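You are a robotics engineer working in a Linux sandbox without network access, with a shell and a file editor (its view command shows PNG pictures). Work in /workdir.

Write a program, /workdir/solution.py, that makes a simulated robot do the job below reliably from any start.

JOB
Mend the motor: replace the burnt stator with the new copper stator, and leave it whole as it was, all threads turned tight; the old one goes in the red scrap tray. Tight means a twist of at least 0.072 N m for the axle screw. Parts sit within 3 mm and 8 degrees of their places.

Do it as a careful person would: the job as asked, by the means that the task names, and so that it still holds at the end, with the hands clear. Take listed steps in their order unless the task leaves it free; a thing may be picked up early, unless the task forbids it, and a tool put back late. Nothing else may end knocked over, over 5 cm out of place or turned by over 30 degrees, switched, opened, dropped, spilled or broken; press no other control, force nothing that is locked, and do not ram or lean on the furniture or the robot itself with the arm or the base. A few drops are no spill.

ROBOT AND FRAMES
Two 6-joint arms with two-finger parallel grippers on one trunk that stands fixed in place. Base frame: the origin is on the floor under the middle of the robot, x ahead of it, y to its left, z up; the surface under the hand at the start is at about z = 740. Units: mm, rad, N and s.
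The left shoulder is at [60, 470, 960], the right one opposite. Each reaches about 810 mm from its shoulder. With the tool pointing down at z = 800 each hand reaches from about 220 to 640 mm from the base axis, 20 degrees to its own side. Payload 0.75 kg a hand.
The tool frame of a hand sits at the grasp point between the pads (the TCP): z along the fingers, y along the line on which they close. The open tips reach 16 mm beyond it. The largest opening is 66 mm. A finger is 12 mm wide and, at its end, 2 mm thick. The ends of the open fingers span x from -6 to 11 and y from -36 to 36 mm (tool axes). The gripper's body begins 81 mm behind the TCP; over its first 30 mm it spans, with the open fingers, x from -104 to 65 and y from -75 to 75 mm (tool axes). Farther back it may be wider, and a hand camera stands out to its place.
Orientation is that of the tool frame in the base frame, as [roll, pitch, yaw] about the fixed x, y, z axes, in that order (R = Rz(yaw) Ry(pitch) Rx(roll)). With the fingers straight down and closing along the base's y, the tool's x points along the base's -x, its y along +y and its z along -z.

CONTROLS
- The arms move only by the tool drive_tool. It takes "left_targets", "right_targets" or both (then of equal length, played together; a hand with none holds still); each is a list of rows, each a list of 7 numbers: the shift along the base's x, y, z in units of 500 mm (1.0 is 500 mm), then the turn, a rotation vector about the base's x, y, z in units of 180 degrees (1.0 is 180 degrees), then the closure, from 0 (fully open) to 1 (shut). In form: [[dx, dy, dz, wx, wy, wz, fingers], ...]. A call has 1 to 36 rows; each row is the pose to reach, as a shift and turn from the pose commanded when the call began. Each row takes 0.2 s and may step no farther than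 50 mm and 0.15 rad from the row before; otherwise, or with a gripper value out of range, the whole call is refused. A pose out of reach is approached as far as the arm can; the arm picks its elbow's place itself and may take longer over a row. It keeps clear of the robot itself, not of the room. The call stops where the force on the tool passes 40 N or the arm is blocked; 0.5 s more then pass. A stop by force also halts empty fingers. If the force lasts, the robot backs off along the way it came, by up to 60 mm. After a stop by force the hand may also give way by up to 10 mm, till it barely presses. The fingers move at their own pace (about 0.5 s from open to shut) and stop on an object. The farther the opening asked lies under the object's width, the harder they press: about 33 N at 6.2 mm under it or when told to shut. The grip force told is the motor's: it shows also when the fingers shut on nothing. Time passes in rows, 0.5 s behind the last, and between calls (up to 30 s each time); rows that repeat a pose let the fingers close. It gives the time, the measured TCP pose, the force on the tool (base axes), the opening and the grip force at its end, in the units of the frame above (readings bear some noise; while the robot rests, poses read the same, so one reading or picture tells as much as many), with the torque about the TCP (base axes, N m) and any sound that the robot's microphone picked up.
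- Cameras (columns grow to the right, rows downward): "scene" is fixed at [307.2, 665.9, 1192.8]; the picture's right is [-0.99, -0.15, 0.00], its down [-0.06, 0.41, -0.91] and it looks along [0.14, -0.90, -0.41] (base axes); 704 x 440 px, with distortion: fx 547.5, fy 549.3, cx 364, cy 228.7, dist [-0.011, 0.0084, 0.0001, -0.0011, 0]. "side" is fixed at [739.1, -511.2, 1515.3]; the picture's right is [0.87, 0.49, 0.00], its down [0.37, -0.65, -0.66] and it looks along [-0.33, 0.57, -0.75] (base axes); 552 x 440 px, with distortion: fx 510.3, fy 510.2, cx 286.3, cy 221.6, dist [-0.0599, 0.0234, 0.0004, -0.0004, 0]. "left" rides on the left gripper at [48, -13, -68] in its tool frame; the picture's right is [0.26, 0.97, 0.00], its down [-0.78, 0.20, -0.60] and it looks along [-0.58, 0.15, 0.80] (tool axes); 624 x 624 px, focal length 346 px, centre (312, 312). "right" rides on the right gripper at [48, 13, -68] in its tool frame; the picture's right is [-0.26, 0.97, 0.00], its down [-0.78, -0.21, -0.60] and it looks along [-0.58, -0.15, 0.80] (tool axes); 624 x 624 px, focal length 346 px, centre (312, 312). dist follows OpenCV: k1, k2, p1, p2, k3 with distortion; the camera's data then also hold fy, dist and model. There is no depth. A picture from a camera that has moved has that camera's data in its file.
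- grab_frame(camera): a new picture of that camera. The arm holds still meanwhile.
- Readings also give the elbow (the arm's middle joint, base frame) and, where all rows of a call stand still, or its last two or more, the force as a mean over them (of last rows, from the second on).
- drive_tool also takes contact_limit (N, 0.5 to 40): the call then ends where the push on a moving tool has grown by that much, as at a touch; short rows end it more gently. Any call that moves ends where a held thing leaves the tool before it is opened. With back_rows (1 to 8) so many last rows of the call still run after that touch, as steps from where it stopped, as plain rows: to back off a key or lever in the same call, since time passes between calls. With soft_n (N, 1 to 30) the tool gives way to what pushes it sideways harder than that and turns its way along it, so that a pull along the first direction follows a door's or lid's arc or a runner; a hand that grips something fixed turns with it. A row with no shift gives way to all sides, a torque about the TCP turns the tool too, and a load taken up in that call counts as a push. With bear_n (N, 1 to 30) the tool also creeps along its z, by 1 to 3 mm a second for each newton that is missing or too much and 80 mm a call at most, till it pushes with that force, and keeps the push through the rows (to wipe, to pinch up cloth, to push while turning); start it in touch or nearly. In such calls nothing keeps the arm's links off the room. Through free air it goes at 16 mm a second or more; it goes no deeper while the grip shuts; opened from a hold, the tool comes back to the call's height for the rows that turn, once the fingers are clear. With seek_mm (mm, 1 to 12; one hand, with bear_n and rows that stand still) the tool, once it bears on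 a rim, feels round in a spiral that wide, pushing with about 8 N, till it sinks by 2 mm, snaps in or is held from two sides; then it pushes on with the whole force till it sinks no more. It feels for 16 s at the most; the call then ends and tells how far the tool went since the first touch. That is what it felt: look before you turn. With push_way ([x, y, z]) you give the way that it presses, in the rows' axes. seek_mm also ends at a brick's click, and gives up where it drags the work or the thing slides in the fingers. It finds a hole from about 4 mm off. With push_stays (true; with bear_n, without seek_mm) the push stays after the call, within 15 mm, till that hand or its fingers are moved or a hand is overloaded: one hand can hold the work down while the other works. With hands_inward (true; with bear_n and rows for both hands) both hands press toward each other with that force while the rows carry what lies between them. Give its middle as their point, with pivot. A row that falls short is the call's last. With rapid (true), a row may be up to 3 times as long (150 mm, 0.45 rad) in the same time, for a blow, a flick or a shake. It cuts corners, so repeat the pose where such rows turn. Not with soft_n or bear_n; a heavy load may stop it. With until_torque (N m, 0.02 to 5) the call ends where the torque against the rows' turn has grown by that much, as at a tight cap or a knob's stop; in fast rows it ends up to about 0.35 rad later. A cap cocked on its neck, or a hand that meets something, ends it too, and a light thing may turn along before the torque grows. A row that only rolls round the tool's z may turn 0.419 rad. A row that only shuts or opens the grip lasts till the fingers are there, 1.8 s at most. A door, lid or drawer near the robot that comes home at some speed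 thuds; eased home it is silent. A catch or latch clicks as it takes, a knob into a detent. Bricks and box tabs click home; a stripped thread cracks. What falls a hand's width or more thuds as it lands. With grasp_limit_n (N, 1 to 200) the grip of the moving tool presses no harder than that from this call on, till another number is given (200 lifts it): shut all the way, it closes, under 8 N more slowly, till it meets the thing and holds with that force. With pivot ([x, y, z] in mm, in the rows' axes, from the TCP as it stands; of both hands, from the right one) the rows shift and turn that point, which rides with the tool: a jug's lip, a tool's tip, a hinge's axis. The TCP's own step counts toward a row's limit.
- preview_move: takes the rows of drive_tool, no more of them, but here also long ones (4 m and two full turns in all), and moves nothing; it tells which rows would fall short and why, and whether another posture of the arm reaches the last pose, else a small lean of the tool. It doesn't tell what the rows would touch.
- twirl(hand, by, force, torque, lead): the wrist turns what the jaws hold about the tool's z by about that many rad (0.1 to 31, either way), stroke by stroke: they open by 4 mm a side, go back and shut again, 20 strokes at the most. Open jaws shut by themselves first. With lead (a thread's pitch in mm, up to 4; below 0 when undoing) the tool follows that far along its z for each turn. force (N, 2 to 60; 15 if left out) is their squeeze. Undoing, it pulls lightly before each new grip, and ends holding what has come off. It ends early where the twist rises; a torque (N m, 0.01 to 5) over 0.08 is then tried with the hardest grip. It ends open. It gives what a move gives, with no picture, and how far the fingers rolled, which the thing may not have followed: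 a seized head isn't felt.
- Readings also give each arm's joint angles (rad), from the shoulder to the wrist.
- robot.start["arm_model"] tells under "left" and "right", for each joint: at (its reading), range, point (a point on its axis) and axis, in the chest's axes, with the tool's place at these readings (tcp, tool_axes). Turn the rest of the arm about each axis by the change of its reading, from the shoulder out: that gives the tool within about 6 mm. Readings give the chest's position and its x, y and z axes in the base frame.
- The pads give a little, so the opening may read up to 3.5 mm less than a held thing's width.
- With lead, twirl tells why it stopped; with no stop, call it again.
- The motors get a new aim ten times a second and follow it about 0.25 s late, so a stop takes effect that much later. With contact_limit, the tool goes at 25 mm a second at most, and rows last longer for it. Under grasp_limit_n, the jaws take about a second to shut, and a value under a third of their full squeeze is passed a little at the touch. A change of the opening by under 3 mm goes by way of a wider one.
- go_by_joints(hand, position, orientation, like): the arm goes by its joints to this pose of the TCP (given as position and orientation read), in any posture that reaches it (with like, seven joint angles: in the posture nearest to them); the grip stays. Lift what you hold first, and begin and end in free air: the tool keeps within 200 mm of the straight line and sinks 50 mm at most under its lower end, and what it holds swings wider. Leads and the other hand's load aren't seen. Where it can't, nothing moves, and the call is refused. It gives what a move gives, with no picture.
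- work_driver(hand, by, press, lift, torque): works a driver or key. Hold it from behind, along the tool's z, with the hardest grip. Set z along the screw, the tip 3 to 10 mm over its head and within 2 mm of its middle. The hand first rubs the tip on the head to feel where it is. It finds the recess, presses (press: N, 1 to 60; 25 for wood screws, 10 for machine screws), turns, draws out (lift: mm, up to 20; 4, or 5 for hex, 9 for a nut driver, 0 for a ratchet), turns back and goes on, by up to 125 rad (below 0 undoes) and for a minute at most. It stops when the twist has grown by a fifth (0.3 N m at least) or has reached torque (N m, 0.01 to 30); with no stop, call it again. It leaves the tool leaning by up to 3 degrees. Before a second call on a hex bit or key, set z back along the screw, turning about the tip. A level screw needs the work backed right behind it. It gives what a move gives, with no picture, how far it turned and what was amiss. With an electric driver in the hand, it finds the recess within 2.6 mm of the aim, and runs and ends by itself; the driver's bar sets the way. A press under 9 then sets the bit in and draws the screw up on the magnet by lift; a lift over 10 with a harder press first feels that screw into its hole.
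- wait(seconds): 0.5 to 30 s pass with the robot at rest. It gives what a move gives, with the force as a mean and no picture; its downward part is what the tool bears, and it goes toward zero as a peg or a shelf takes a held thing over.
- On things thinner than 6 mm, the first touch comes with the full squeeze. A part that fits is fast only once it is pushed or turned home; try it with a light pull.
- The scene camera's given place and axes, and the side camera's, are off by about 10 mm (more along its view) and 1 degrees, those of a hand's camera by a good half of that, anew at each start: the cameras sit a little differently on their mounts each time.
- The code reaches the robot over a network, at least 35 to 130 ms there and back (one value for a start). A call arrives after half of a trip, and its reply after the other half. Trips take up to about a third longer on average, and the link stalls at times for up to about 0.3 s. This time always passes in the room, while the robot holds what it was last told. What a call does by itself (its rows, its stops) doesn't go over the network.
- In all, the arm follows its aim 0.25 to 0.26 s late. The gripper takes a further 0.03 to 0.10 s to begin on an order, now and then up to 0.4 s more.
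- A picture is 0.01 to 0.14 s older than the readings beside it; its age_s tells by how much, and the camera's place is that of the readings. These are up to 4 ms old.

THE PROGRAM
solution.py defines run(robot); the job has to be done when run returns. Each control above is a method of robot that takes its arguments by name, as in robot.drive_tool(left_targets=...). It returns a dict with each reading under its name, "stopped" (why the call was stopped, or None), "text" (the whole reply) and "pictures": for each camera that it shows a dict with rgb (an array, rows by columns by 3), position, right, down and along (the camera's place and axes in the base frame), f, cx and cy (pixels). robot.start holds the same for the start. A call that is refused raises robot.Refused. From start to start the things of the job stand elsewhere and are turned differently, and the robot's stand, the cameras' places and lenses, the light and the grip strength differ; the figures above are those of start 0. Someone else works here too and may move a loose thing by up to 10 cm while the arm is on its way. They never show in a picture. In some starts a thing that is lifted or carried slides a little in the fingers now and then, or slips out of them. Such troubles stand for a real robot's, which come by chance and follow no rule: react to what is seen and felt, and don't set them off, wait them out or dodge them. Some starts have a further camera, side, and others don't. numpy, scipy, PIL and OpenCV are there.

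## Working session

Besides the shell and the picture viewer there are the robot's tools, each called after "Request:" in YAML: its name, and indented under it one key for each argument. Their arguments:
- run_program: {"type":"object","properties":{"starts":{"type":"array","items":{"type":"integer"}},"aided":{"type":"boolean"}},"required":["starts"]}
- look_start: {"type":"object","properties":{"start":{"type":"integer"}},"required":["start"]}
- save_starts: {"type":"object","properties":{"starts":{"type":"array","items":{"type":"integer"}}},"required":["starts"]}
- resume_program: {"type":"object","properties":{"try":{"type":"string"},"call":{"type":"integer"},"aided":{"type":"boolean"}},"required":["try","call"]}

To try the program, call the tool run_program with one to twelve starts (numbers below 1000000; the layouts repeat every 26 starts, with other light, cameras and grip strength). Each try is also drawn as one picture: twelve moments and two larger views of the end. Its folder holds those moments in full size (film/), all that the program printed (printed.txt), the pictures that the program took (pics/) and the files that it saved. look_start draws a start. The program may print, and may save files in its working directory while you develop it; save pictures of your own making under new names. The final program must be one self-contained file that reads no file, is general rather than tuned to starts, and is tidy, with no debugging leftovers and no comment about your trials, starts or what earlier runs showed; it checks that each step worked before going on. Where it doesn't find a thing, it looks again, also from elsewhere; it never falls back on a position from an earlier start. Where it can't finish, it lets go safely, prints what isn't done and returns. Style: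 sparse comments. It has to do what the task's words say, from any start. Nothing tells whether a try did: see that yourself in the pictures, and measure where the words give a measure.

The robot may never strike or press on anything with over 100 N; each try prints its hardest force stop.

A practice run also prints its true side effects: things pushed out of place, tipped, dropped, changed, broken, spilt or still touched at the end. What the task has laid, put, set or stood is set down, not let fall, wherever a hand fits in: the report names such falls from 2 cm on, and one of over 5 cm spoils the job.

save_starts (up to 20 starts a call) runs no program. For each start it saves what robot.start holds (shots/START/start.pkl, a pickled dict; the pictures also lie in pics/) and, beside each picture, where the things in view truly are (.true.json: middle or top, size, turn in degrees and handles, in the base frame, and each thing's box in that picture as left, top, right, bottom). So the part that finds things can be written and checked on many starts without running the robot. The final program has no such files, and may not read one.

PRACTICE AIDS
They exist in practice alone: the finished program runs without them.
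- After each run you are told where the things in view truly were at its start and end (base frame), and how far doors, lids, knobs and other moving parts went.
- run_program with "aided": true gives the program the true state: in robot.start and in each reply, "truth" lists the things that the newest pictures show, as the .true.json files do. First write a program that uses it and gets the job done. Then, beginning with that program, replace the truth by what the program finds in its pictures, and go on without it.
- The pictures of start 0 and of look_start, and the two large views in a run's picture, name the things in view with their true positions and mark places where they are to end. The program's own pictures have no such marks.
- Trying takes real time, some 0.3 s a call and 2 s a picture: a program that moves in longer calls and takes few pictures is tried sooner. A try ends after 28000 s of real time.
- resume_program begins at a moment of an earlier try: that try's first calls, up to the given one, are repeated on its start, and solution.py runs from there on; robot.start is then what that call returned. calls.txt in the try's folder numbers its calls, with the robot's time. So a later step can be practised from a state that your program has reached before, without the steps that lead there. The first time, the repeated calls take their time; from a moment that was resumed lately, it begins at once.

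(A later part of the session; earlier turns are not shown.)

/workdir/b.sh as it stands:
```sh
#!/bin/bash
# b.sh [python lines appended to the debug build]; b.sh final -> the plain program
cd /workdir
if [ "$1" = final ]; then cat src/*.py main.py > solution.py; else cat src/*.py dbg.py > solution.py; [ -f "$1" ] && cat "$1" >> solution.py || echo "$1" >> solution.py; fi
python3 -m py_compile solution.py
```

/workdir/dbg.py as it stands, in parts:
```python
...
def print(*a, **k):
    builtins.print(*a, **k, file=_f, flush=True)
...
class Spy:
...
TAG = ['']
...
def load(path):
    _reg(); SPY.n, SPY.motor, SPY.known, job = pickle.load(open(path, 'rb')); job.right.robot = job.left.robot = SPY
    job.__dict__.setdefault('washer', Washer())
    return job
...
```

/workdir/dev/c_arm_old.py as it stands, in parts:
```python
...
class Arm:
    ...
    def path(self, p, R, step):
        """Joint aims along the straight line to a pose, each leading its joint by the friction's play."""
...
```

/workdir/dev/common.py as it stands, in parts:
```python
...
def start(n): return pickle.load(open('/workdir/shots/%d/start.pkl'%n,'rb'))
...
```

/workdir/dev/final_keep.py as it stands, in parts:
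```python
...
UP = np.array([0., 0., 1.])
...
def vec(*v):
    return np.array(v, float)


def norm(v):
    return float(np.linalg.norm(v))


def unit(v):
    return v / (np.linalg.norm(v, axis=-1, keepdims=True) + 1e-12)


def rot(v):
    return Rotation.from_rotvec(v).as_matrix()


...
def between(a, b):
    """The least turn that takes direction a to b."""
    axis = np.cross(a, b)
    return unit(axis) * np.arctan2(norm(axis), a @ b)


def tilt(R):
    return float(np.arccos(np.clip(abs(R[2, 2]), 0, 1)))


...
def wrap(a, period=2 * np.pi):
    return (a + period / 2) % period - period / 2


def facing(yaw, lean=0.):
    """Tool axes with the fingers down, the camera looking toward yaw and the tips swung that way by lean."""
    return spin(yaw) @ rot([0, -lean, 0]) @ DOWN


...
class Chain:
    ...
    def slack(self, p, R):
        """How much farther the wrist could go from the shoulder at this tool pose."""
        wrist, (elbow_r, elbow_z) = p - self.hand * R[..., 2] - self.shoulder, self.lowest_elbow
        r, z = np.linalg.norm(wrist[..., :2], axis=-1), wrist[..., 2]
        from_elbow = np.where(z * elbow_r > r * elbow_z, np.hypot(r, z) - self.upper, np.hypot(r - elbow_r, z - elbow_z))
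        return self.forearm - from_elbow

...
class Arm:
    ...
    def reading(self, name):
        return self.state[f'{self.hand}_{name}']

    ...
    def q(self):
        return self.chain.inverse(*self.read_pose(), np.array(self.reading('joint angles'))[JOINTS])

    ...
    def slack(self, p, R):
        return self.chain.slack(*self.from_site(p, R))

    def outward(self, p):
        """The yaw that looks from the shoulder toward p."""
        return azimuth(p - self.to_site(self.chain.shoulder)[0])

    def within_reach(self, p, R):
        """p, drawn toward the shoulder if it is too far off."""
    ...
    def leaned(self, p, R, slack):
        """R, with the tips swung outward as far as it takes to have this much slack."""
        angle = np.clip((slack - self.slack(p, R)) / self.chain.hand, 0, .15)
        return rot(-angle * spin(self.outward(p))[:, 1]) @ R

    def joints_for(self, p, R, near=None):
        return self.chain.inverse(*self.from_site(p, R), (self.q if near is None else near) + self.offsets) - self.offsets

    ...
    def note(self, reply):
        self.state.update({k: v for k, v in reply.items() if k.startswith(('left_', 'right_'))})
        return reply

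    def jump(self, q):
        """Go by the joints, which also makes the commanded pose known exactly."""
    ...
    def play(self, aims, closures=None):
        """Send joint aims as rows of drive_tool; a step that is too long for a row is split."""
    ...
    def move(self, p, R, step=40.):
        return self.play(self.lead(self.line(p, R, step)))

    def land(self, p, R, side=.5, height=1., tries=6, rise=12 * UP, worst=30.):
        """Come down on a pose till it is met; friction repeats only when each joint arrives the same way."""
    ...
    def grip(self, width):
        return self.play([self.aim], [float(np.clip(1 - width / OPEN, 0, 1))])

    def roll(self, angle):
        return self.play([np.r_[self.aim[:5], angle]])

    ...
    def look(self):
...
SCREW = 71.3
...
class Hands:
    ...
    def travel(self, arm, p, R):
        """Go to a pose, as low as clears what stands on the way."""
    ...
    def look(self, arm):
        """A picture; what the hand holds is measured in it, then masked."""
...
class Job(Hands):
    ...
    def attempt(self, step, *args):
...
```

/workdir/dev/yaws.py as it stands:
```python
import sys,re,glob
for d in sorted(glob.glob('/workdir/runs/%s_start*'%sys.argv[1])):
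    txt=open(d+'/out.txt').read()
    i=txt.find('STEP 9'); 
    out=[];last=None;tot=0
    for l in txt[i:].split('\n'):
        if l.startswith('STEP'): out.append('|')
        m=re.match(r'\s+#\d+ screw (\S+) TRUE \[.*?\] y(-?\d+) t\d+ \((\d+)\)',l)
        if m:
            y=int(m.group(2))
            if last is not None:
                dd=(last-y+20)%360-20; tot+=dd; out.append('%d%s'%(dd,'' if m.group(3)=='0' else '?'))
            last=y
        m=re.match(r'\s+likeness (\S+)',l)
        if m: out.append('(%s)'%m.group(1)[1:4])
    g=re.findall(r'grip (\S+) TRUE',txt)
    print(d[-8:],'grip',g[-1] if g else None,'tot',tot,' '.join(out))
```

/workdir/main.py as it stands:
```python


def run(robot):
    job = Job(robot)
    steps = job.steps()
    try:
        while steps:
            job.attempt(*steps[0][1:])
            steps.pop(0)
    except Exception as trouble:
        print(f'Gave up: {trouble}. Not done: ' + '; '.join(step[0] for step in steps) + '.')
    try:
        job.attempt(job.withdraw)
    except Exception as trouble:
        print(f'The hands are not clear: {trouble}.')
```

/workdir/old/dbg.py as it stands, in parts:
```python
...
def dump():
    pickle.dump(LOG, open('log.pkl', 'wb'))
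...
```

```bash
cd /workdir && for s in 262 263 264 265 266 267 268 269; do grep "^MEASURE" runs/071_start$s/out.txt; grep "^M " runs/071_start$s/out.txt | awk '{printf "%s:%s/%s/%s ", $2,$4,$6,$8}'; echo; done; for r in 076 077 078 079; do python3 dev/yaws.py $r; done
```

```text
MEASURE grip 32.6 w 7.5 T0 0.000 yaw 33.0
3:-0.035/-3/1 7:-0.020/0/1 10:-0.020/-4/1 14:-0.030/-9/1 17:-0.065/-7/2 21:-0.050/-8/3 24:-0.030/-10/6 28:-0.030/-6/9 31:-0.045/-7/12 34:-0.060/-9/16 38:-0.020/-9/19 41:-0.055/-6/23 45:-0.030/-2/26 48:0.005/-4/30 52:-0.015/-4/34 60:-0.015/-7/42 69:0.005/-3/51 77:-0.030/-6/59 86:-0.075/-9/68 95:-0.025/-2/77 103:-0.005/-4/85 112:-0.010/-7/94 120:0.010/-4/103 129:-0.015/-2/112 138:0.020/-2/120 
MEASURE grip 32.8 w 7.2 T0 0.030 yaw 19.0
3:-0.060/-8/0 7:-0.060/-9/1 10:-0.085/-13/1 14:-0.070/-16/2 17:-0.025/-10/6 21:-0.020/-1/6 24:-0.025/-4/6 28:-0.020/3/6 31:-0.035/-6/6 34:-0.055/-11/6 38:-0.050/-7/6 41:-0.025/-6/6 45:-0.030/-2/6 48:-0.045/0/6 52:-0.060/-3/6 60:0.000/-3/6 69:-0.045/1/6 77:-0.045/-2/6 86:-0.040/-4/6 95:-0.035/3/6 103:-0.060/-1/6 112:-0.020/-5/6 120:-0.035/-6/6 129:-0.040/-3/6 138:-0.035/1/6 
MEASURE grip 32.9 w 7.8 T0 0.005 yaw -143.0
3:0.000/-4/0 7:-0.030/-3/0 10:-0.025/-1/0 14:-0.015/-6/0 17:-0.015/-1/0 21:0.020/1/0 24:0.030/0/0 28:0.010/-2/0 31:0.030/2/0 34:-0.030/-12/0 38:-0.010/-11/0 41:-0.040/-10/0 45:0.015/-4/0 48:-0.030/-14/0 52:-0.030/-6/0 60:0.005/-9/0 69:0.025/-8/0 77:0.010/-9/0 86:-0.020/-16/0 95:-0.050/-13/0 103:-0.035/-15/0 112:-0.015/-8/0 120:-0.010/-17/0 129:-0.005/-10/0 138:-0.010/-8/0 
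MEASURE grip 20.8 w 7.9 T0 0.025 yaw -41.0
3:-0.015/-3/0 7:-0.010/-3/0 10:-0.005/-1/0 14:0.010/-3/0 17:-0.005/-2/0 21:-0.005/-4/0 24:0.015/-2/0 28:0.030/-2/0 31:-0.040/-8/0 34:-0.040/-5/0 38:-0.030/-8/1 41:-0.020/-10/1 45:-0.050/-4/2 48:-0.010/-8/2 52:-0.015/-6/2 60:-0.015/-3/2 69:-0.040/-9/2 77:-0.050/-10/3 86:-0.030/-7/3 95:-0.035/-6/3 103:-0.055/-4/3 112:0.000/-6/4 120:-0.015/-4/4 129:-0.020/-4/4 138:-0.080/-6/4 
MEASURE grip 32.9 w 7.9 T0 -0.020 yaw 13.0
3:-0.050/-5/1 7:-0.045/-10/3 10:0.000/-5/5 14:-0.005/-7/8 17:-0.035/-10/11 21:-0.055/-6/15 24:-0.035/-6/18 28:-0.045/-8/21 31:-0.045/-13/24 34:-0.045/-15/27 38:-0.040/-3/31 41:-0.005/-5/34 45:-0.030/-8/38 48:-0.035/-11/41 52:-0.050/-14/44 60:0.015/-7/53 69:-0.005/-0/62 77:0.010/-8/70 86:-0.035/-4/79 95:-0.015/-8/87 103:-0.025/-7/96 112:-0.005/-4/105 120:-0.015/-8/113 129:-0.030/-10/121 138:-0.030/-6/130 
MEASURE grip 31.9 w 7.3 T0 -0.035 yaw 7.0
3:-0.075/-7/1 7:-0.060/-12/2 10:-0.030/-8/2 14:-0.050/-13/3 17:-0.015/-2/3 21:-0.020/-5/3 24:-0.020/-5/3 28:-0.075/-9/3 31:-0.045/-11/3 34:-0.045/-14/3 38:-0.050/-8/4 41:-0.040/-8/5 45:-0.040/-5/5 48:-0.015/-4/5 52:-0.010/-10/6 60:-0.040/-4/6 69:-0.030/-7/6 77:-0.005/-7/6 86:-0.015/-10/6 95:-0.065/-5/7 103:-0.020/-10/7 112:-0.030/-3/7 120:-0.015/-0/7 129:-0.040/-5/8 138:-0.035/-6/8 
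MEASURE grip 29.4 w 6.5 T0 0.005 yaw 11.0
3:-0.015/3/0 7:-0.035/-4/0 10:-0.005/-5/0 14:-0.015/-4/0 17:-0.015/-4/0 21:-0.020/-3/0 24:0.005/-4/0 28:-0.015/-5/0 31:0.000/-5/0 34:-0.015/-1/0 38:-0.030/-5/0 41:-0.030/-5/0 45:-0.010/-6/0 48:-0.040/-7/0 52:-0.040/-6/0 60:-0.030/-10/0 69:-0.025/-7/0 77:-0.005/-7/0 86:-0.005/-6/0 95:-0.030/-10/0 103:-0.035/-9/0 112:-0.020/-10/0 120:-0.045/-5/0 129:0.010/-7/0 138:-0.025/-13/0 
MEASURE grip 23.2 w 7.6 T0 0.010 yaw 1.0
3:0.010/1/0 7:-0.005/2/0 10:-0.020/-6/0 14:-0.010/-0/0 17:-0.020/-3/1 21:-0.035/-6/2 24:-0.020/-5/5 28:0.010/-8/8 31:-0.020/1/12 34:-0.005/-1/15 38:-0.040/-7/19 41:-0.030/-4/22 45:-0.035/-1/26 48:-0.065/-7/29 52:0.030/-5/33 60:-0.005/-6/41 69:-0.030/-2/50 77:-0.015/-2/59 86:-0.055/-5/68 95:-0.015/-4/76 103:-0.045/-6/85 112:-0.010/-0/94 120:0.000/-2/103 129:0.015/-7/111 138:-0.020/3/120 
start274 grip 25.0 tot 2197 | 313 314 311 315 312 314 289 | 0 14 (.59) 12 (.69) 0 (.85) 2 (.92) 0 (.91) 1 (.89) |
start278 grip 32.6 tot 2267 | 315 313 315 313 314 312 314 | 0 63 (.26) 2 (.82) 2 (.85) 2 (.80) 2 (.83) |
start279 grip 32.0 tot 2201 | 311 312 314 314 314 312 301 | 0 15 (.72) 2 (.93) 2 (.87) 4 (.87) |
start280 grip 25.0 tot 2190 | 314 309 315 313 315 313 292 | 0 8 (.83) 6 (.92) 3 (.97) 2 (.91) |
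start281 grip 33.8 tot 2205 | 317 314 315 318 317 315 275 | 0 3 (.83) 26 (.38) 1 (.88) 0 (.91) 4 (.89) 0 (.93) |
start282 grip 32.9 tot 2213 | 311 312 315 312 314 314 298 | 0 26 (.40) 6 (.86) 1 (.87) 2 (.92) 2 (.82) |
start283 grip 26.3 tot 0 
start284 grip 23.2 tot 2183 | 314 312 317 309 311 313 175 | 0 112 (.41) 5 (.79) 7 (.83) 6 (.86) 2 (.87) |
start283 grip 25.8 tot 2200 | 314 313 312 0 313 314 300 0 303 | 0 20 (.73) 0 5 (.94) 0 5 (.92) 1 (.97) |
start285 grip 32.5 tot 2209 | 308 315 312 315 314 315 105 | 0 131 (.33) 77 (.63) 12 (.71) 1 (.87) 2 (.90) 1 (.95) 1 (.89) |
start286 grip 27.8 tot 2204 | 312 311 316 312 314 317 291 | 0 4 (.81) 21 (.73) 6 (.89) 0 (.94) |
start287 grip 22.2 tot 2187 | 307 313 312 311 313 -1 310 298 | 0 19 (.69) 0 1 (.89) 1 (.93) 0 1 (.96) 2 (.95) |
start288 grip 21.5 tot 2189 | 315 311 312 314 0 314 311 218 | 0 91 (.83) 2 (.89) 0 (.89) 1 (.92) |
start289 grip 33.1 tot 2214 | 316 313 315 316 314 315 283 | 0 36 (.42) 5 (.94) 0 (.94) 1 (.94) 0 (.93) |
start290 grip 32.8 tot 2213 | 316 311 314 316 313 315 293 | 0 26 (.51) 2 (.89) 5 (.90) 2 (.93) 0 (.91) |
start291 grip 27.2 tot 2201 | 312 312 0 312 0 315 313 314 295 | 0 20 (.45) 0 1 (.94) 2 (.93) 4 (.90) 1 (.90) |
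start292 grip 32.3 tot 0 
start293 grip 24.7 tot 2197 | 315 314 316 316 315 318 274 | 0 17 (.62) 6 (.80) 1 (.79) 2 (.82) 3 (.93) |
start294 grip 22.8 tot 2182 | 314 310 313 311 315 314 291 | 0 4 (.86) 4 (.90) 3 (.91) 3 (.88) |
start295 grip 31.1 tot 2209 | 312 313 312 314 314 313 297 | 0 23 (.32) 8 (.85) 1 (.95) 0 2 (.88) 0 (.87) |
start296 grip 26.9 tot 2189 | 313 312 314 310 313 310 300 | 0 10 (.61) 5 (.81) 1 (.90) 0 (.93) 1 (.89) |
start297 grip 30.2 tot 2197 | 314 313 315 314 313 314 288 | 0 18 (.68) 3 (.90) 1 (.91) 2 (.91) 2 (.95) |
start298 grip 32.9 tot 2198 | 309 311 315 308 315 314 303 | 0 9 (.81) 0 7 (.85) 5 (.91) 2 (.93) |
start299 grip 32.9 tot 2204 | 305 311 314 309 315 314 307 | 0 25 (.49) 0 (.89) 3 (.92) 1 (.93) 0 (.91) |
start300 grip 32.7 tot 2198 | 309 311 314 312 315 315 286 | 0 12 (.62) 20 (.43) 2 (.93) 1 (.94) 1 (.93) 0 (.89) |
start301 grip 24.1 tot 0 
start302 grip 33.2 tot 2231 | 315 313 315 311 316 318 289 | 0 10 (.73) 33 (.26) 2 (.97) 0 (.96) 8 (.87) 1 (.97) |
start303 grip 22.7 tot 2182 | 306 312 314 313 315 322 263 | 0 29 (.30) 5 (.84) 2 (.88) 0 (.90) 1 (.91) |
start304 grip 24.8 tot 2193 | 310 307 315 314 315 316 294 | 0 14 (.71) 3 (.90) 3 (.90) 1 (.92) 1 (.88) |
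start305 grip 29.3 tot 2199 | 311 312 315 313 313 315 296 | 0 18 (.49) 4 (.94) 1 (.90) 0 (.90) 1 (.89) |
start306 grip 21.5 tot 2181 | 313 314 0 316 313 317 315 277 | 0 12 (.80) 3 (.92) 1 (.94) 0 (.91) |
start307 grip 32.8 tot 2205 | 311 313 311 311 314 315 301 | 0 2 (.83) 21 (.36) 1 (.88) 2 (.90) 1 (.82) 2 (.93) |
```

```bash
cd /workdir && cat > dev/x_gauge.py <<'E'
MAX_CALLS = 2000
import glob
def _start(robot):
    s = dict(robot.start)
    if 'arm_model' not in s:
        olds = [pickle.load(open(f, 'rb')) for f in glob.glob('/workdir/shots/3[0-9][0-9]/start.pkl')]
        here = np.array(robot.grab_frame(camera='scene')['pictures']['scene']['position'])
        old = min(olds, key=lambda o: norm(np.array(o['pictures']['scene']['position']) - here))
        print('matched by', norm(np.array(old['pictures']['scene']['position']) - here))
        s['arm_model'] = old['arm_model']; s.setdefault('chest position', old['chest position'])
    r = robot.drive_tool(right_targets=[[0] * 7] * 4, left_targets=[[0] * 7] * 4)
    s.update({k: v for k, v in r.items() if k.startswith(('left_', 'right_'))})
    s['pictures'] = {c: robot.grab_frame(camera=c)['pictures'][c] for c in ('scene', 'left', 'right')}
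    return s
def gauge(self):
    arm = self.right
    true = lambda n: np.array(SPY.known[n]['centre']) - SPY.motor
    D = 'yellow screwdriver'
    SPY.grab_frame(camera='scene'); arm.look()
    y0 = SPY.known['axle screw']['yaw']
    print('GAUGE start', SPY.true('axle screw'), 'bearing', SPY.true('ball bearing'), SPY.known[D])
    d = true(D); g = vec(d[0], d[1], 86); L = 86 - (SPY.known[D]['foot_top_z'][0] - 750)
    R = facing(arm.outward(g) - .7)
    self.travel(arm, vec(d[0], d[1], 185), R); arm.grip(48)
    arm.move(g + 25 * UP, R, step=15); arm.land(g, R, .6)
    arm.grip(0); grip = arm.reading('finger_force'); print('GAUGE grip', grip, arm.width, SPY.true(D))
    g1, R1 = arm.pose
    arm.move(g1 + 40 * UP, R1, step=8); arm.move(arm.within_reach(g1 + 100 * UP, R1), R1, step=15)
    p = (SCREW + L) * UP
    R = facing(arm.outward(np.zeros(3)) + 1.)
    print('slack', arm.slack(p + 15 * UP, R), arm.slack(p, R))
    R = arm.leaned(p + 16 * UP, R, 3)
    p = SCREW * UP - L * R[:, 2]
    arm.move(arm.within_reach(p + 16 * UP, R), R); arm.jump(arm.joints_for(p + 14 * UP, R))
    off = np.zeros(3)
    for i in range(3):
        arm.land(p + off + 4 * UP, R, .4, rise=8 * UP); arm.look()
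        miss = (true(D) + 79 * R[:, 2] - true('axle screw')) * [1, 1, 0]
        print('driver miss', miss, SPY.true(D))
        if norm(miss) < .8: break
        if i < 2: off = off - .8 * miss
    p = p + off
    arm.move(p - 3 * UP, R, step=2); arm.play([arm.joints_for(p - 12 * UP, R) + arm.sag]); arm.look()
    turned = lambda: wrap(y0 - SPY.known['axle screw']['yaw'], 360)
    rows = []
    def sweep(tag, step, until, most):
        for _ in range(most):
            arm.roll(arm.aim[5] + step)
            T = [arm.reading('torque')[2]]
            arm.note(SPY.wait(seconds=.5)); T.append(arm.reading('torque')[2])
            rows.append((tag, turned(), np.mean(T), 1000 * (arm.aim[5] - arm.q[5]), np.degrees(arm.q[5])))
            print('G %s turned %.0f T %.3f lag %.1f j %.1f' % rows[-1], (arm.p - p).round(1), arm.width, SPY.known[D]['tilt'])
            if until(turned()): break
    sweep('a', .035, lambda t: t >= 16, 70)
    sweep('b', -.1, lambda t: t <= -75, 30)
    sweep('c', .05, lambda t: t >= 16, 55)
    pickle.dump((grip, rows), open('gauge.pkl', 'wb'))
    c = np.array([r[1:4] for r in rows if r[0] == 'c'])
    c = c[c[:, 0] > c[:, 0].min() + 3]
    def fit(seat):
        A = np.c_[np.ones(len(c)), np.maximum(c[:, 0] - seat, 0)]
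        x = np.linalg.lstsq(A, c[:, 1], rcond=None)[0]
        return np.sum((A @ x - c[:, 1]) ** 2), seat, x
    _, seat, (base, slope) = min((fit(s) for s in np.arange(-60, 12)), key=lambda f: f[0])
    first = [r[2] for r in rows if r[0] == 'a' and 2 <= r[1] <= 6]
    builtins.print('GAUGE grip %.1f N; idle %.3f; first gave at %s; seats %d deg before the end; slope %.4f; twist left %.3f N m' % (grip, base, np.round(first, 3), -seat, slope, -seat * slope), 'bearing', SPY.true('ball bearing'))
def run(robot):
    robot = Spy(robot)
    try:
        robot.start = _start(robot)
        job = Job(robot); TAG[0] = 'survey'
        job.attempt(job.survey); job.attempt(job.level)
        gauge(job)
    except Exception: builtins.print(traceback.format_exc())
E
./b.sh dev/x_gauge.py && tail -1 runs/081_start323/calls.txt; for s in 080_start314 080_start315 081_start31{6,7,8,9} 081_start32{0,1,2}; do echo $s $(tail -1 runs/$s/calls.txt); done
```

```text
583 773.8 s drive_tool
080_start314 443 597.8 s drive_tool
080_start315 407 562.0 s drive_tool
081_start316 407 526.2 s drive_tool
081_start317 380 507.2 s drive_tool
081_start318 433 610.2 s drive_tool
081_start319 397 534.6 s drive_tool
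081_start320 425 570.3 s drive_tool
081_start321 425 569.1 s drive_tool
081_start322 428 580.6 s drive_tool
```

Request:
save_starts:
  starts: [308,309,310,311,312,313,314,315,316,317,318,319,320,321,322,323]

```text
shots/308: start.pkl, pics/000_scene.true.json, pics/000_right.true.json, pics/000_left.true.json, pics/000_side.true.json
shots/309: start.pkl, pics/000_scene.true.json, pics/000_right.true.json, pics/000_left.true.json, pics/000_side.true.json
shots/310: start.pkl, pics/000_scene.true.json, pics/000_right.true.json, pics/000_left.true.json, pics/000_side.true.json
shots/311: start.pkl, pics/000_scene.true.json, pics/000_right.true.json, pics/000_left.true.json, pics/000_side.true.json
shots/312: start.pkl, pics/000_scene.true.json, pics/000_right.true.json, pics/000_left.true.json, pics/000_side.true.json
shots/313: start.pkl, pics/000_scene.true.json, pics/000_right.true.json, pics/000_left.true.json, pics/000_side.true.json
shots/314: start.pkl, pics/000_scene.true.json, pics/000_right.true.json, pics/000_left.true.json, pics/000_side.true.json
shots/315: start.pkl, pics/000_scene.true.json, pics/000_right.true.json, pics/000_left.true.json, pics/000_side.true.json
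shots/316: start.pkl, pics/000_scene.true.json, pics/000_right.true.json, pics/000_left.true.json, pics/000_side.true.json
shots/317: start.pkl, pics/000_scene.true.json, pics/000_right.true.json, pics/000_left.true.json, pics/000_side.true.json
shots/318: start.pkl, pics/000_scene.true.json, pics/000_right.true.json, pics/000_left.true.json, pics/000_side.true.json
shots/319: start.pkl, pics/000_scene.true.json, pics/000_right.true.json, pics/000_left.true.json, pics/000_side.true.json
shots/320: start.pkl, pics/000_scene.true.json, pics/000_right.true.json, pics/000_left.true.json, pics/000_side.true.json
shots/321: start.pkl, pics/000_scene.true.json, pics/000_right.true.json, pics/000_left.true.json, pics/000_side.true.json
shots/322: start.pkl, pics/000_scene.true.json, pics/000_right.true.json, pics/000_left.true.json, pics/000_side.true.json
shots/323: start.pkl, pics/000_scene.true.json, pics/000_right.true.json, pics/000_left.true.json, pics/000_side.true.json
```

Request:
resume_program:
  try: "081_start323"
  call: 583
  aided: true

```text
start 323: the program ran to its end; ended at 1184 s after 394 calls; force stops 0; side effects: lm driver is still touched; picture: runs/084_start323/film.png
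truly, at the start (base frame, mm): copper stator middle [588.0, -191.0, 749.0], turned 131.0 degrees; ball bearing middle [515.0, -150.0, 798.0], turned -90.0 degrees; rotor bell middle [515.0, -150.0, 792.0], turned -90.0 degrees; brass cup washer middle [515.0, -150.0, 812.0], turned -90.0 degrees; axle screw middle [515.0, -150.0, 811.0], turned -90.0 degrees; burnt stator middle [515.0, -150.0, 784.0], turned -90.0 degrees; scrap top [364.0, 58.0, 744.0], turned -101.0 degrees; yellow screwdriver middle [435.0, -307.0, 824.0], turned -54.0 degrees; red scrap tray middle [364.0, 58.0, 756.0], turned -101.0 degrees; screwdriver holder middle [424.0, -291.0, 768.0], turned -54.0 degrees; stator holder middle [530.0, 65.0, 749.0], turned -90.0 degrees
truly, at the end (base frame, mm): copper stator middle [514.0, -150.0, 784.0], turned 121.0 degrees; ball bearing middle [515.0, -150.0, 798.0], turned -91.0 degrees; rotor bell middle [515.0, -150.0, 792.0], turned -90.0 degrees; brass cup washer middle [515.0, -150.0, 812.0], turned -92.0 degrees; axle screw middle [515.0, -150.0, 811.0], turned 120.0 degrees; burnt stator middle [361.0, 51.0, 752.0], turned -90.0 degrees; scrap top [364.0, 58.0, 744.0], turned -101.0 degrees; yellow screwdriver middle [515.0, -152.0, 891.0], turned -79.0 degrees; screwdriver holder middle [423.0, -291.0, 768.0], turned -55.0 degrees; stator holder middle [530.0, 65.0, 749.0], turned -90.0 degrees; motor leaflet middle [777.0, -267.0, 873.0], turned -76.0 degrees; red scrap tray middle [364.0, 58.0, 756.0], turned -101.0 degrees
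GAUGE grip 33.3 N; idle 0.000; first gave at []; seats 60 deg before the end; slope 0.0000; twist left 0.000 N m bearing TRUE [ 0.  0. 48.] y-91 t0 (0)
```

```bash
cd /workdir; sed -n '/GAUGE start/,$p' runs/084_start323/out.txt | cut -c1-200 | awk 'NR<30 || NR%6==0'; grep -n "" runs/084_start323/calls.txt | sed -n '1,3p;40,85p' | cut -d: -f2 | tr '\n' ';'; ls runs/084_start323/pics | tail -8
```

```text
GAUGE start TRUE [ 0.  0. 61.] y120 t0 (0) bearing TRUE [ 0.  0. 48.] y-91 t0 (0) {'name': 'yellow screwdriver', 'centre': [435.0, -307.0, 824.0], 'size': [28.0, 24.0, 156.0], 'yaw': -54.0, 'tilt': 2,
    #47 travel right 2 [ -80. -157.  185.] yaw -17 lean 0 miss [-1.  0.  6.]
      land False 6 at [ -80. -157.   86.] miss [0.37 2.16 0.23] [-0.   0.1 -0.1] sag [  0. -17.  -8.   1.   3.   2.]
GAUGE grip 33.3 22.8 TRUE [ -79. -156.   74.] y-58 t3 (0)
slack 22.721128228571445 26.806521309769153
      land False 6 at [  0.    0.  165.3] miss [-0.42 -0.94 -2.66] [-0.3  0.3 -0.2] sag [ -0. -24.  -6.   2.  -1.  -0.]
driver miss [ 1. -1.  0.] TRUE [  1.  -1. 151.] y50 t2 (0)
      land True 6 at [ -0.8   0.8 165.3] miss [ 0.3  -0.24 -1.04] [-0.   0.2  0.2] sag [  0. -26.  -5.   2.  -0.   1.]
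driver miss [1. 0. 0.] TRUE [  1.   0. 153.] y50 t3 (0)
      land False 6 at [ -1.6   0.8 165.3] miss [-0.31  0.07  2.08] [0.1 0.1 0.1] sag [ -0. -23. -11.   2.   1.   0.]
driver miss [0. 1. 0.] TRUE [  0.   1. 156.] y50 t3 (0)
G a turned 0 T 0.025 lag 8.0 j -56.5 [ 0.4  2.4 -1.3] 22.8 3
G a turned 0 T 0.015 lag 2.6 j -54.1 [ 1.1  2.6 -3.2] 22.8 3
G a turned 0 T 0.015 lag 7.4 j -52.4 [ 1.3  2.9 -3.6] 22.8 3
G a turned 0 T 0.020 lag 2.5 j -50.1 [ 1.3  2.7 -4.5] 22.8 3
G a turned 0 T 0.010 lag 3.1 j -48.2 [ 1.3  2.6 -4.8] 22.8 4
G a turned 0 T 0.000 lag 8.9 j -46.5 [ 1.1  2.3 -5.2] 22.8 4
G a turned 0 T 0.035 lag 5.2 j -44.3 [ 1.1  2.2 -5.2] 22.8 4
G a turned 0 T 0.000 lag 0.4 j -42.0 [ 1.   2.2 -5.2] 22.8 4
G a turned 0 T 0.025 lag 3.9 j -40.2 [ 0.9  2.1 -5.2] 22.8 4
G a turned 0 T 0.040 lag 0.3 j -38.0 [ 0.9  2.1 -5.2] 22.8 4
G a turned 0 T -0.015 lag 3.5 j -36.1 [ 0.8  2.1 -5.2] 22.8 4
G a turned 0 T 0.020 lag 1.8 j -34.0 [ 0.8  2.1 -5.2] 22.8 4
G a turned 0 T 0.020 lag 3.9 j -32.2 [ 0.4  1.6 -5.1] 22.8 4
G a turned 0 T 0.030 lag 4.1 j -30.2 [ 0.2  1.4 -5.1] 22.8 4
G a turned 0 T 0.010 lag 3.6 j -28.1 [ 0.2  1.4 -5.2] 22.8 5
G a turned 0 T 0.035 lag 8.5 j -26.4 [-0.   1.2 -5.2] 22.8 5
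G a turned 0 T 0.050 lag 3.6 j -24.1 [-0.1  1.2 -5.2] 22.8 5
G a turned 0 T -0.015 lag 6.3 j -22.3 [-0.   1.2 -5.4] 22.8 5
G a turned 0 T -0.010 lag 5.8 j -20.2 [ 0.2  1.4 -5.5] 22.8 5
G a turned 0 T 0.030 lag 6.9 j -8.3 [-0.4  1.3 -5.5] 22.8 5
G a turned 0 T 0.010 lag 6.9 j 3.8 [ 0.6  1.8 -5.5] 22.8 5
G a turned 0 T 0.015 lag 8.5 j 15.7 [ 0.6  2.2 -5.4] 22.6 5
G a turned 0 T 0.045 lag 4.6 j 28.0 [ 0.4  2.6 -5.4] 22.6 6
G a turned 0 T 0.040 lag 7.5 j 39.8 [ 0.6  2.4 -5.5] 22.6 6
G a turned 0 T 0.040 lag 6.7 j 51.9 [ 0.5  2.  -5.5] 22.6 6
G a turned 0 T -0.020 lag 4.8 j 64.0 [ 0.2  1.  -5.4] 22.6 6
G a turned 0 T 0.025 lag 5.8 j 76.0 [-0.4  0.3 -5.4] 22.6 6
G b turned 0 T 0.000 lag -2.5 j 65.3 [ 0.1  0.6 -5. ] 22.6 6
G b turned 0 T -0.010 lag -4.5 j 31.1 [ 1.   0.4 -6. ] 22.7 7
G b turned 0 T -0.025 lag 2.1 j -3.7 [  1.4  -2.7 -10.8] 22.7 7
G b turned 0 T -0.005 lag -2.5 j -37.8 [ 1.5 -1.3 -6.1] 22.7 8
G b turned 0 T -0.010 lag -1.5 j -72.2 [ 0.8 -1.1 -8.1] 22.7 8
G c turned 0 T 0.030 lag 6.9 j -81.3 [ 0.4  0.1 -7.3] 22.7 8
G c turned 0 T 0.005 lag 6.4 j -64.1 [ 0.5  0.4 -7.3] 22.7 8
G c turned 0 T 0.010 lag 7.2 j -47.0 [ 0.6  0.5 -7.8] 22.7 8
G c turned 0 T -0.005 lag 5.8 j -29.7 [ -0.7   0.3 -13.2] 22.6 8
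G c turned 0 T 0.015 lag 8.5 j -12.7 [ -0.9   0.7 -11.5] 22.6 8
G c turned 0 T 0.020 lag 5.3 j 4.7 [ -1.1   1.7 -11.2] 22.6 9
G c turned 0 T 0.020 lag 6.7 j 21.8 [ 0.3  0.1 -8.9] 22.6 9
G c turned 0 T 0.000 lag 3.8 j 39.2 [ 1.3 -0.3 -8.5] 22.6 9
G c turned 0 T 0.020 lag 4.5 j 56.3 [ 0.9 -0.1 -7.6] 22.6 9
1 2.6 s go_by_joints;2 3.9 s go_by_joints;3 4.0 s grab_frame;40 60.6 s drive_tool;41 61.4 s drive_tool;42 66.8 s drive_tool;43 67.7 s drive_tool;44 68.5 s go_by_joints;45 69.3 s drive_tool;46 69.4 s grab_frame;47 71.1 s drive_tool;48 72.7 s drive_tool;49 73.7 s drive_tool;50 77.3 s drive_tool;51 78.3 s drive_tool;52 81.7 s drive_tool;53 81.8 s grab_frame;54 83.6 s drive_tool;55 85.2 s drive_tool;56 86.2 s drive_tool;57 89.9 s drive_tool;58 90.9 s drive_tool;59 94.3 s drive_tool;60 94.4 s grab_frame;61 96.2 s drive_tool;62 97.8 s drive_tool;63 99.4 s drive_tool;64 101.0 s drive_tool;65 102.6 s drive_tool;66 103.6 s drive_tool;67 107.2 s drive_tool;68 108.2 s drive_tool;69 111.6 s drive_tool;70 111.7 s grab_frame;71 113.5 s drive_tool;72 115.1 s drive_tool;73 116.7 s drive_tool;74 118.3 s drive_tool;75 119.3 s drive_tool;76 123.0 s drive_tool;77 124.0 s drive_tool;78 127.5 s drive_tool;79 127.7 s grab_frame;80 128.8 s drive_tool;81 132.4 s drive_tool;82 133.8 s drive_tool;83 137.2 s drive_tool;84 137.3 s grab_frame;85 139.1 s drive_tool;706_right.json
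706_right.png
714_right.json
714_right.png
721_right.json
721_right.png
724_right.json
724_right.png
```

View /workdir/runs/084_start323/film.png

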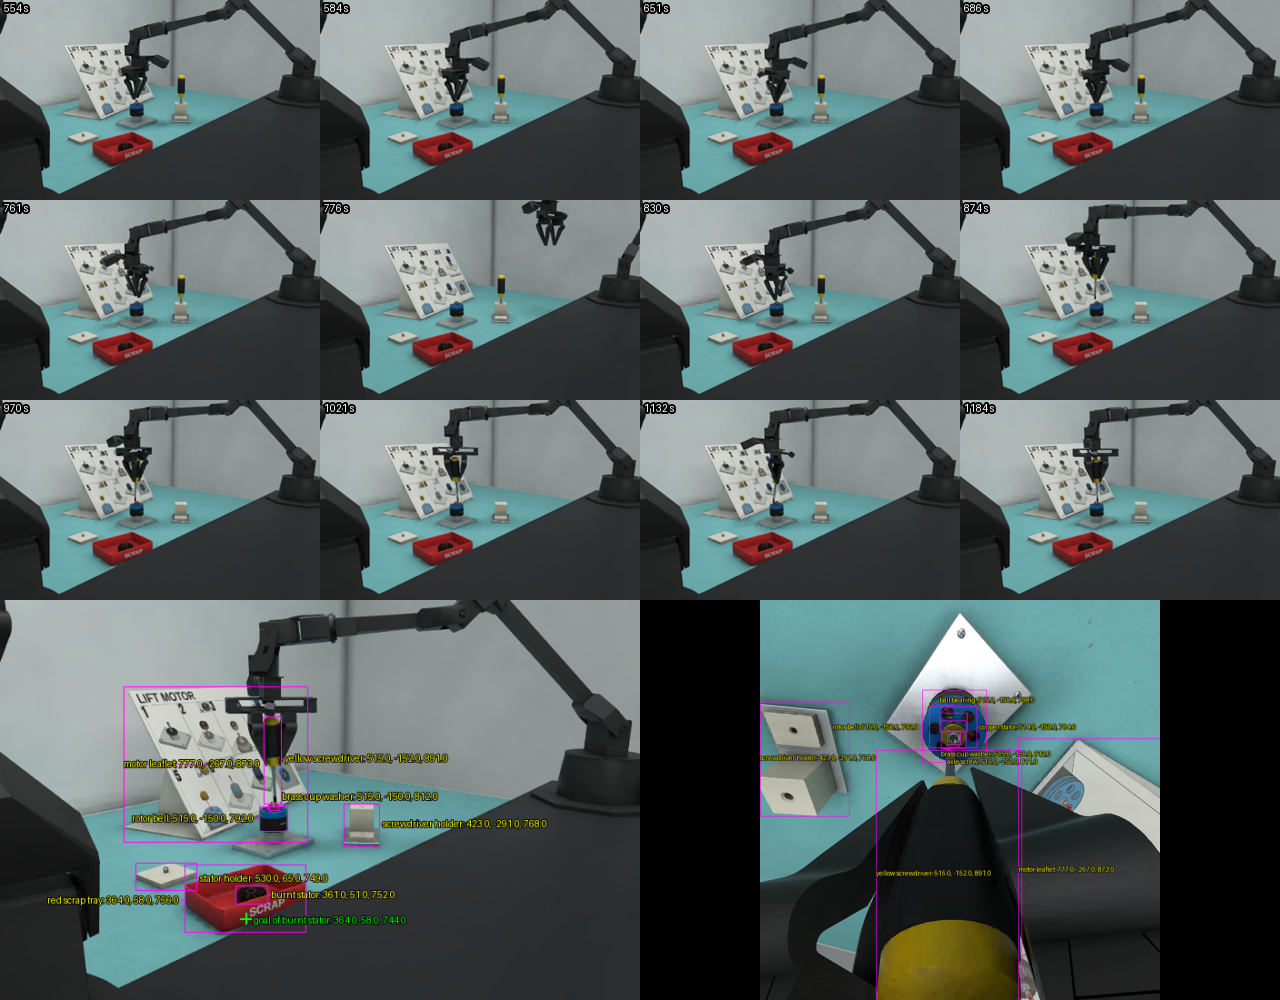

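```bash
cd /workdir && grep "GAUGE start" runs/084_start323/out.txt; python3 - <<'E'
s=open('/workdir/dev/x_gauge.py').read()
a=s.index("    p = (SCREW + L) * UP"); b=s.index("    arm.move(p - 3 * UP, R, step=2)")
s=s[:a]+'''    p = (SCREW + L) * UP
    R = facing(arm.outward(np.zeros(3)) + 1.)
    rng, data = np.random.default_rng(0), []
    for i in range(12):
        w = np.radians(rng.uniform(5, 9)) * vec(np.cos(i * np.pi / 6), np.sin(i * np.pi / 6), 0)
        Q = rot(w) @ R
        arm.move(arm.within_reach(p + 20 * UP + rng.uniform(-3, 3, 3), Q), Q)
        if not i: arm.look()
        data.append((*arm.pose, true(D), SPY.known[D]['tilt']))
    mid = np.mean([(c - P) @ Q for P, Q, c, _ in data], 0)
    from scipy.optimize import least_squares
    x = least_squares(lambda x: [np.degrees(np.arccos(-(Q @ rot(vec(*x, 0)))[2, 2])) - t for _, Q, _, t in data], [0., 0.])
    lean = rot(vec(*x.x, 0)); tip = mid + 79 * lean[:, 2]
    print('driver in hand', mid, np.degrees(x.x), x.fun.round(1), 'tip', tip)
    R = rot(between(R @ unit(tip - vec(0, 0, -60)), -UP)) @ R if norm(tip[:2]) > 99 else R
    R = arm.leaned(p + 12 * UP, R, 3)
    p = SCREW * UP - R @ tip
    print('slack', arm.slack(p + 12 * UP, R), np.degrees(tilt(R)))
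    arm.move(arm.within_reach(p + 12 * UP, R), R); arm.jump(arm.joints_for(p + 10 * UP, R))
    arm.land(p + 3.5 * UP, R, .5, 1.5, 8, rise=8 * UP); arm.look()
    arm.move(p - 3 * UP, R, step=2); arm.play([arm.joints_for(p - 8 * UP, R) + arm.sag])
    p = SCREW * UP - R @ (tip * [0, 0, 1])
    arm.move(p - 10 * UP, R, step=1); arm.look(); print('centred', SPY.true(D), arm.p - p)
'''+s[b:].replace("    arm.move(p - 3 * UP, R, step=2); arm.play([arm.joints_for(p - 12","    arm.play([arm.joints_for(p - 12")
s=s.replace("    sweep('b',","    if turned() < 5: return builtins.print('GAUGE missed the recess')\n    sweep('b',")
open('/workdir/dev/x_gauge.py','w').write(s)
E
./b.sh dev/x_gauge.py
```

```text
GAUGE start TRUE [ 0.  0. 61.] y120 t0 (0) bearing TRUE [ 0.  0. 48.] y-91 t0 (0) {'name': 'yellow screwdriver', 'centre': [435.0, -307.0, 824.0], 'size': [28.0, 24.0, 156.0], 'yaw': -54.0, 'tilt': 2, 'foot_top_z': [746.0, 902.0], 'n': 45}
```

Request:
resume_program:
  try: "081_start323"
  call: 583
  aided: true

```text
start 323: the program ran to its end; ended at 1031 s after 245 calls; force stops 0; side effects: lm driver is still touched; picture: runs/085_start323/film.png
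truly, at the start (base frame, mm): copper stator middle [588.0, -191.0, 749.0], turned 131.0 degrees; ball bearing middle [515.0, -150.0, 798.0], turned -90.0 degrees; rotor bell middle [515.0, -150.0, 792.0], turned -90.0 degrees; brass cup washer middle [515.0, -150.0, 812.0], turned -90.0 degrees; axle screw middle [515.0, -150.0, 811.0], turned -90.0 degrees; burnt stator middle [515.0, -150.0, 784.0], turned -90.0 degrees; scrap top [364.0, 58.0, 744.0], turned -101.0 degrees; yellow screwdriver middle [435.0, -307.0, 824.0], turned -54.0 degrees; red scrap tray middle [364.0, 58.0, 756.0], turned -101.0 degrees; screwdriver holder middle [424.0, -291.0, 768.0], turned -54.0 degrees; stator holder middle [530.0, 65.0, 749.0], turned -90.0 degrees
truly, at the end (base frame, mm): copper stator middle [514.0, -150.0, 784.0], turned 121.0 degrees; ball bearing middle [515.0, -150.0, 798.0], turned -91.0 degrees; rotor bell middle [515.0, -150.0, 792.0], turned -90.0 degrees; brass cup washer middle [515.0, -150.0, 812.0], turned -96.0 degrees; axle screw middle [515.0, -150.0, 811.0], turned 104.0 degrees; burnt stator middle [361.0, 51.0, 752.0], turned -90.0 degrees; scrap top [364.0, 58.0, 744.0], turned -101.0 degrees; yellow screwdriver middle [517.0, -150.0, 896.0], turned 8.0 degrees; screwdriver holder middle [424.0, -291.0, 768.0], turned -54.0 degrees; stator holder middle [530.0, 65.0, 749.0], turned -90.0 degrees; motor leaflet middle [777.0, -267.0, 873.0], turned -76.0 degrees; red scrap tray middle [364.0, 58.0, 756.0], turned -101.0 degrees
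GAUGE grip 33.4 N; idle 0.047; first gave at [0.61 0.47]; seats 60 deg before the end; slope 0.0064; twist left 0.382 N m bearing TRUE [ 0.  0. 48.] y-91 t0 (0)
```

```bash
cd /workdir; sed -n '/GAUGE grip/,$p' runs/085_start323/out.txt | grep -v "^G " | cut -c1-200; grep "^G " runs/085_start323/out.txt | awk '{if($2!=t){printf "\n%s: ",$2;t=$2}; printf "%s:%s ", $4,$6}'
```

```text
GAUGE grip 33.4 23.2 TRUE [ -79. -156.   74.] y-55 t2 (0)
driver in hand [ 1.32 -0.99 12.31] [ 0.63 -1.23] [ 0.5 -0.   0.3  0.1 -0.2 -0.4  0.3  0.3  0.1 -0.  -0.2 -0.5] tip [-0.37 -1.86 91.28]
slack 25.19394700333777 0.0
      land False 8 at [ -1.84  -0.45 166.08] miss [-2.32 -0.75 -1.77] [-0.2  0.4 -0.1] sag [  0. -19. -14.   1.   4.  -0.]
centred TRUE [  0.   3. 147.] y54 t2 (0) [-1.42  4.41 -3.05]

a: 0:0.030 0:0.035 0:0.015 0:0.040 0:0.005 0:0.020 0:0.025 0:0.025 0:-0.030 0:0.030 0:0.025 0:0.030 0:0.050 0:0.025 0:0.095 0:0.430 1:0.630 3:0.610 6:0.475 8:0.475 10:0.480 12:0.500 13:0.525 15:0.565 17:0.560 
b: 17:-0.055 17:-0.010 17:-0.350 12:-0.410 6:-0.365 0:-0.360 -6:-0.305 -11:-0.370 -16:-0.390 -22:-0.285 -28:-0.300 -34:-0.255 -40:-0.225 -46:-0.210 -52:-0.145 -58:-0.115 -64:-0.060 -70:-0.060 -76:-0.005 
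c: -76:-0.005 -76:0.015 -73:0.010 -71:-0.005 -68:0.025 -66:0.025 -64:0.030 -63:0.030 -61:0.050 -58:0.085 -56:0.125 -53:0.140 -50:0.135 -48:0.160 -45:0.175 -42:0.205 -39:0.260 -36:0.165 -33:0.205 -30:0.185 -27:0.230 -25:0.230 -22:0.245 -19:0.275 -17:0.310 -14:0.330 -11:0.315 -8:0.340 -6:0.390 -3:0.425 0:0.405 2:0.470 5:0.455 8:0.500 10:0.520 13:0.525 16:0.575 
```

Request:
resume_program:
  try: "081_start317"
  call: 380
  aided: true

```text
start 317: the program ran to its end; ended at 779 s after 264 calls; force stops 0; side effects: lm driver is still touched; picture: runs/086_start317/film.png
truly, at the start (base frame, mm): copper stator middle [475.0, -102.0, 759.0], turned -109.0 degrees; ball bearing middle [515.0, -100.0, 798.0], turned -90.0 degrees; rotor bell middle [515.0, -100.0, 792.0], turned -90.0 degrees; brass cup washer middle [515.0, -100.0, 812.0], turned -90.0 degrees; axle screw middle [515.0, -100.0, 811.0], turned -90.0 degrees; burnt stator middle [515.0, -100.0, 784.0], turned -90.0 degrees; scrap top [381.0, 55.0, 744.0], turned -81.0 degrees; yellow screwdriver middle [440.0, -221.0, 824.0], turned -54.0 degrees; red scrap tray middle [381.0, 55.0, 756.0], turned -81.0 degrees; screwdriver holder middle [428.0, -205.0, 768.0], turned -54.0 degrees; stator holder middle [530.0, 115.0, 749.0], turned -90.0 degrees; motor leaflet middle [747.0, -31.0, 873.0], turned -108.0 degrees
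truly, at the end (base frame, mm): copper stator middle [515.0, -100.0, 784.0], turned -90.0 degrees; ball bearing middle [515.0, -100.0, 798.0], turned -91.0 degrees; rotor bell middle [514.0, -100.0, 792.0], turned -90.0 degrees; brass cup washer middle [515.0, -100.0, 812.0], turned -117.0 degrees; axle screw middle [515.0, -100.0, 811.0], turned -10.0 degrees; burnt stator middle [375.0, 52.0, 752.0], turned -90.0 degrees; scrap top [381.0, 55.0, 744.0], turned -81.0 degrees; yellow screwdriver middle [510.0, -103.0, 896.0], turned -15.0 degrees; screwdriver holder middle [428.0, -205.0, 768.0], turned -54.0 degrees; motor leaflet middle [747.0, -31.0, 873.0], turned -108.0 degrees; red scrap tray middle [381.0, 55.0, 756.0], turned -81.0 degrees; stator holder middle [530.0, 115.0, 749.0], turned -90.0 degrees
GAUGE grip 24.3 N; idle 0.021; first gave at [0.39 0.27 0.27]; seats 43 deg before the end; slope 0.0078; twist left 0.334 N m bearing TRUE [ 1.  0. 48.] y-91 t0 (0)
```

Request:
resume_program:
  try: "081_start321"
  call: 425
  aided: true

```text
start 321: the program ran to its end; ended at 834 s after 259 calls; force stops 0; side effects: lm driver is still touched; picture: runs/087_start321/film.png
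truly, at the start (base frame, mm): copper stator middle [328.0, -88.0, 749.0], turned -114.0 degrees; ball bearing middle [465.0, -100.0, 798.0], turned -90.0 degrees; rotor bell middle [465.0, -100.0, 792.0], turned -90.0 degrees; brass cup washer middle [465.0, -100.0, 812.0], turned -90.0 degrees; axle screw middle [465.0, -100.0, 811.0], turned -90.0 degrees; burnt stator middle [465.0, -100.0, 784.0], turned -90.0 degrees; scrap top [318.0, 120.0, 744.0], turned -87.0 degrees; yellow screwdriver middle [461.0, -319.0, 824.0], turned -90.0 degrees; red scrap tray middle [318.0, 120.0, 756.0], turned -87.0 degrees; screwdriver holder middle [461.0, -299.0, 768.0], turned -90.0 degrees; stator holder middle [480.0, 115.0, 749.0], turned -90.0 degrees; motor leaflet middle [759.0, -191.0, 873.0], turned -98.0 degrees
truly, at the end (base frame, mm): copper stator middle [465.0, -100.0, 784.0], turned -120.0 degrees; ball bearing middle [465.0, -100.0, 798.0], turned -90.0 degrees; rotor bell middle [465.0, -99.0, 792.0], turned -90.0 degrees; brass cup washer middle [465.0, -100.0, 812.0], turned -95.0 degrees; axle screw middle [465.0, -100.0, 811.0], turned -12.0 degrees; burnt stator middle [322.0, 104.0, 752.0], turned -56.0 degrees; scrap top [318.0, 120.0, 744.0], turned -87.0 degrees; yellow screwdriver middle [466.0, -99.0, 896.0], turned -18.0 degrees; screwdriver holder middle [461.0, -299.0, 768.0], turned -90.0 degrees; stator holder middle [480.0, 115.0, 749.0], turned -90.0 degrees; red scrap tray middle [318.0, 120.0, 756.0], turned -87.0 degrees; motor leaflet middle [759.0, -191.0, 873.0], turned -98.0 degrees
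GAUGE grip 33.3 N; idle 0.026; first gave at [0.46 0.32]; seats 54 deg before the end; slope 0.0061; twist left 0.330 N m bearing TRUE [ 0. -1. 48.] y-90 t0 (0)
```

```bash
cd /workdir && cat > solution.py <<'E'
def run(robot):
    r = robot.drive_tool(right_targets=[[0, 0, 0, 0, 0, 0, 1]] * 6)
    print('grip', r['right_finger_force'])
E
cat > dev/bear.py <<'E'
import glob, os, json, cv2, numpy as np
rows = []
for run in ('080_start309', '080_start311', '080_start314', '081_start318', '081_start320'):
    fs = sorted(glob.glob(f'/workdir/runs/{run}/pics/*_right.png'))
    blue = []
    for f in fs:
        im = cv2.imread(f)[220:420, 220:420].astype(int)
        blue.append(((im[..., 0] > im[..., 2] * 2.2 + 10) & (im[..., 0] > im[..., 1] * 1.3)).mean())
    held = [i for i, b in enumerate(blue) if b > .3]
    last = held[-1]
    tiles = []
    for f in fs[last - 15:last + 1:1][1::2] :
        im = cv2.resize(cv2.imread(f)[110:450, 130:470], (225, 225), interpolation=cv2.INTER_AREA)
        cv2.putText(im, run[-3:] + ' ' + os.path.basename(f)[:3], (4, 16), 0, .5, (0, 255, 255), 1); tiles.append(im)
    rows.append(np.hstack(tiles))
cv2.imwrite('/workdir/m.png', np.vstack(rows))
E
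python3 dev/bear.py
```

```text
(no output)
```

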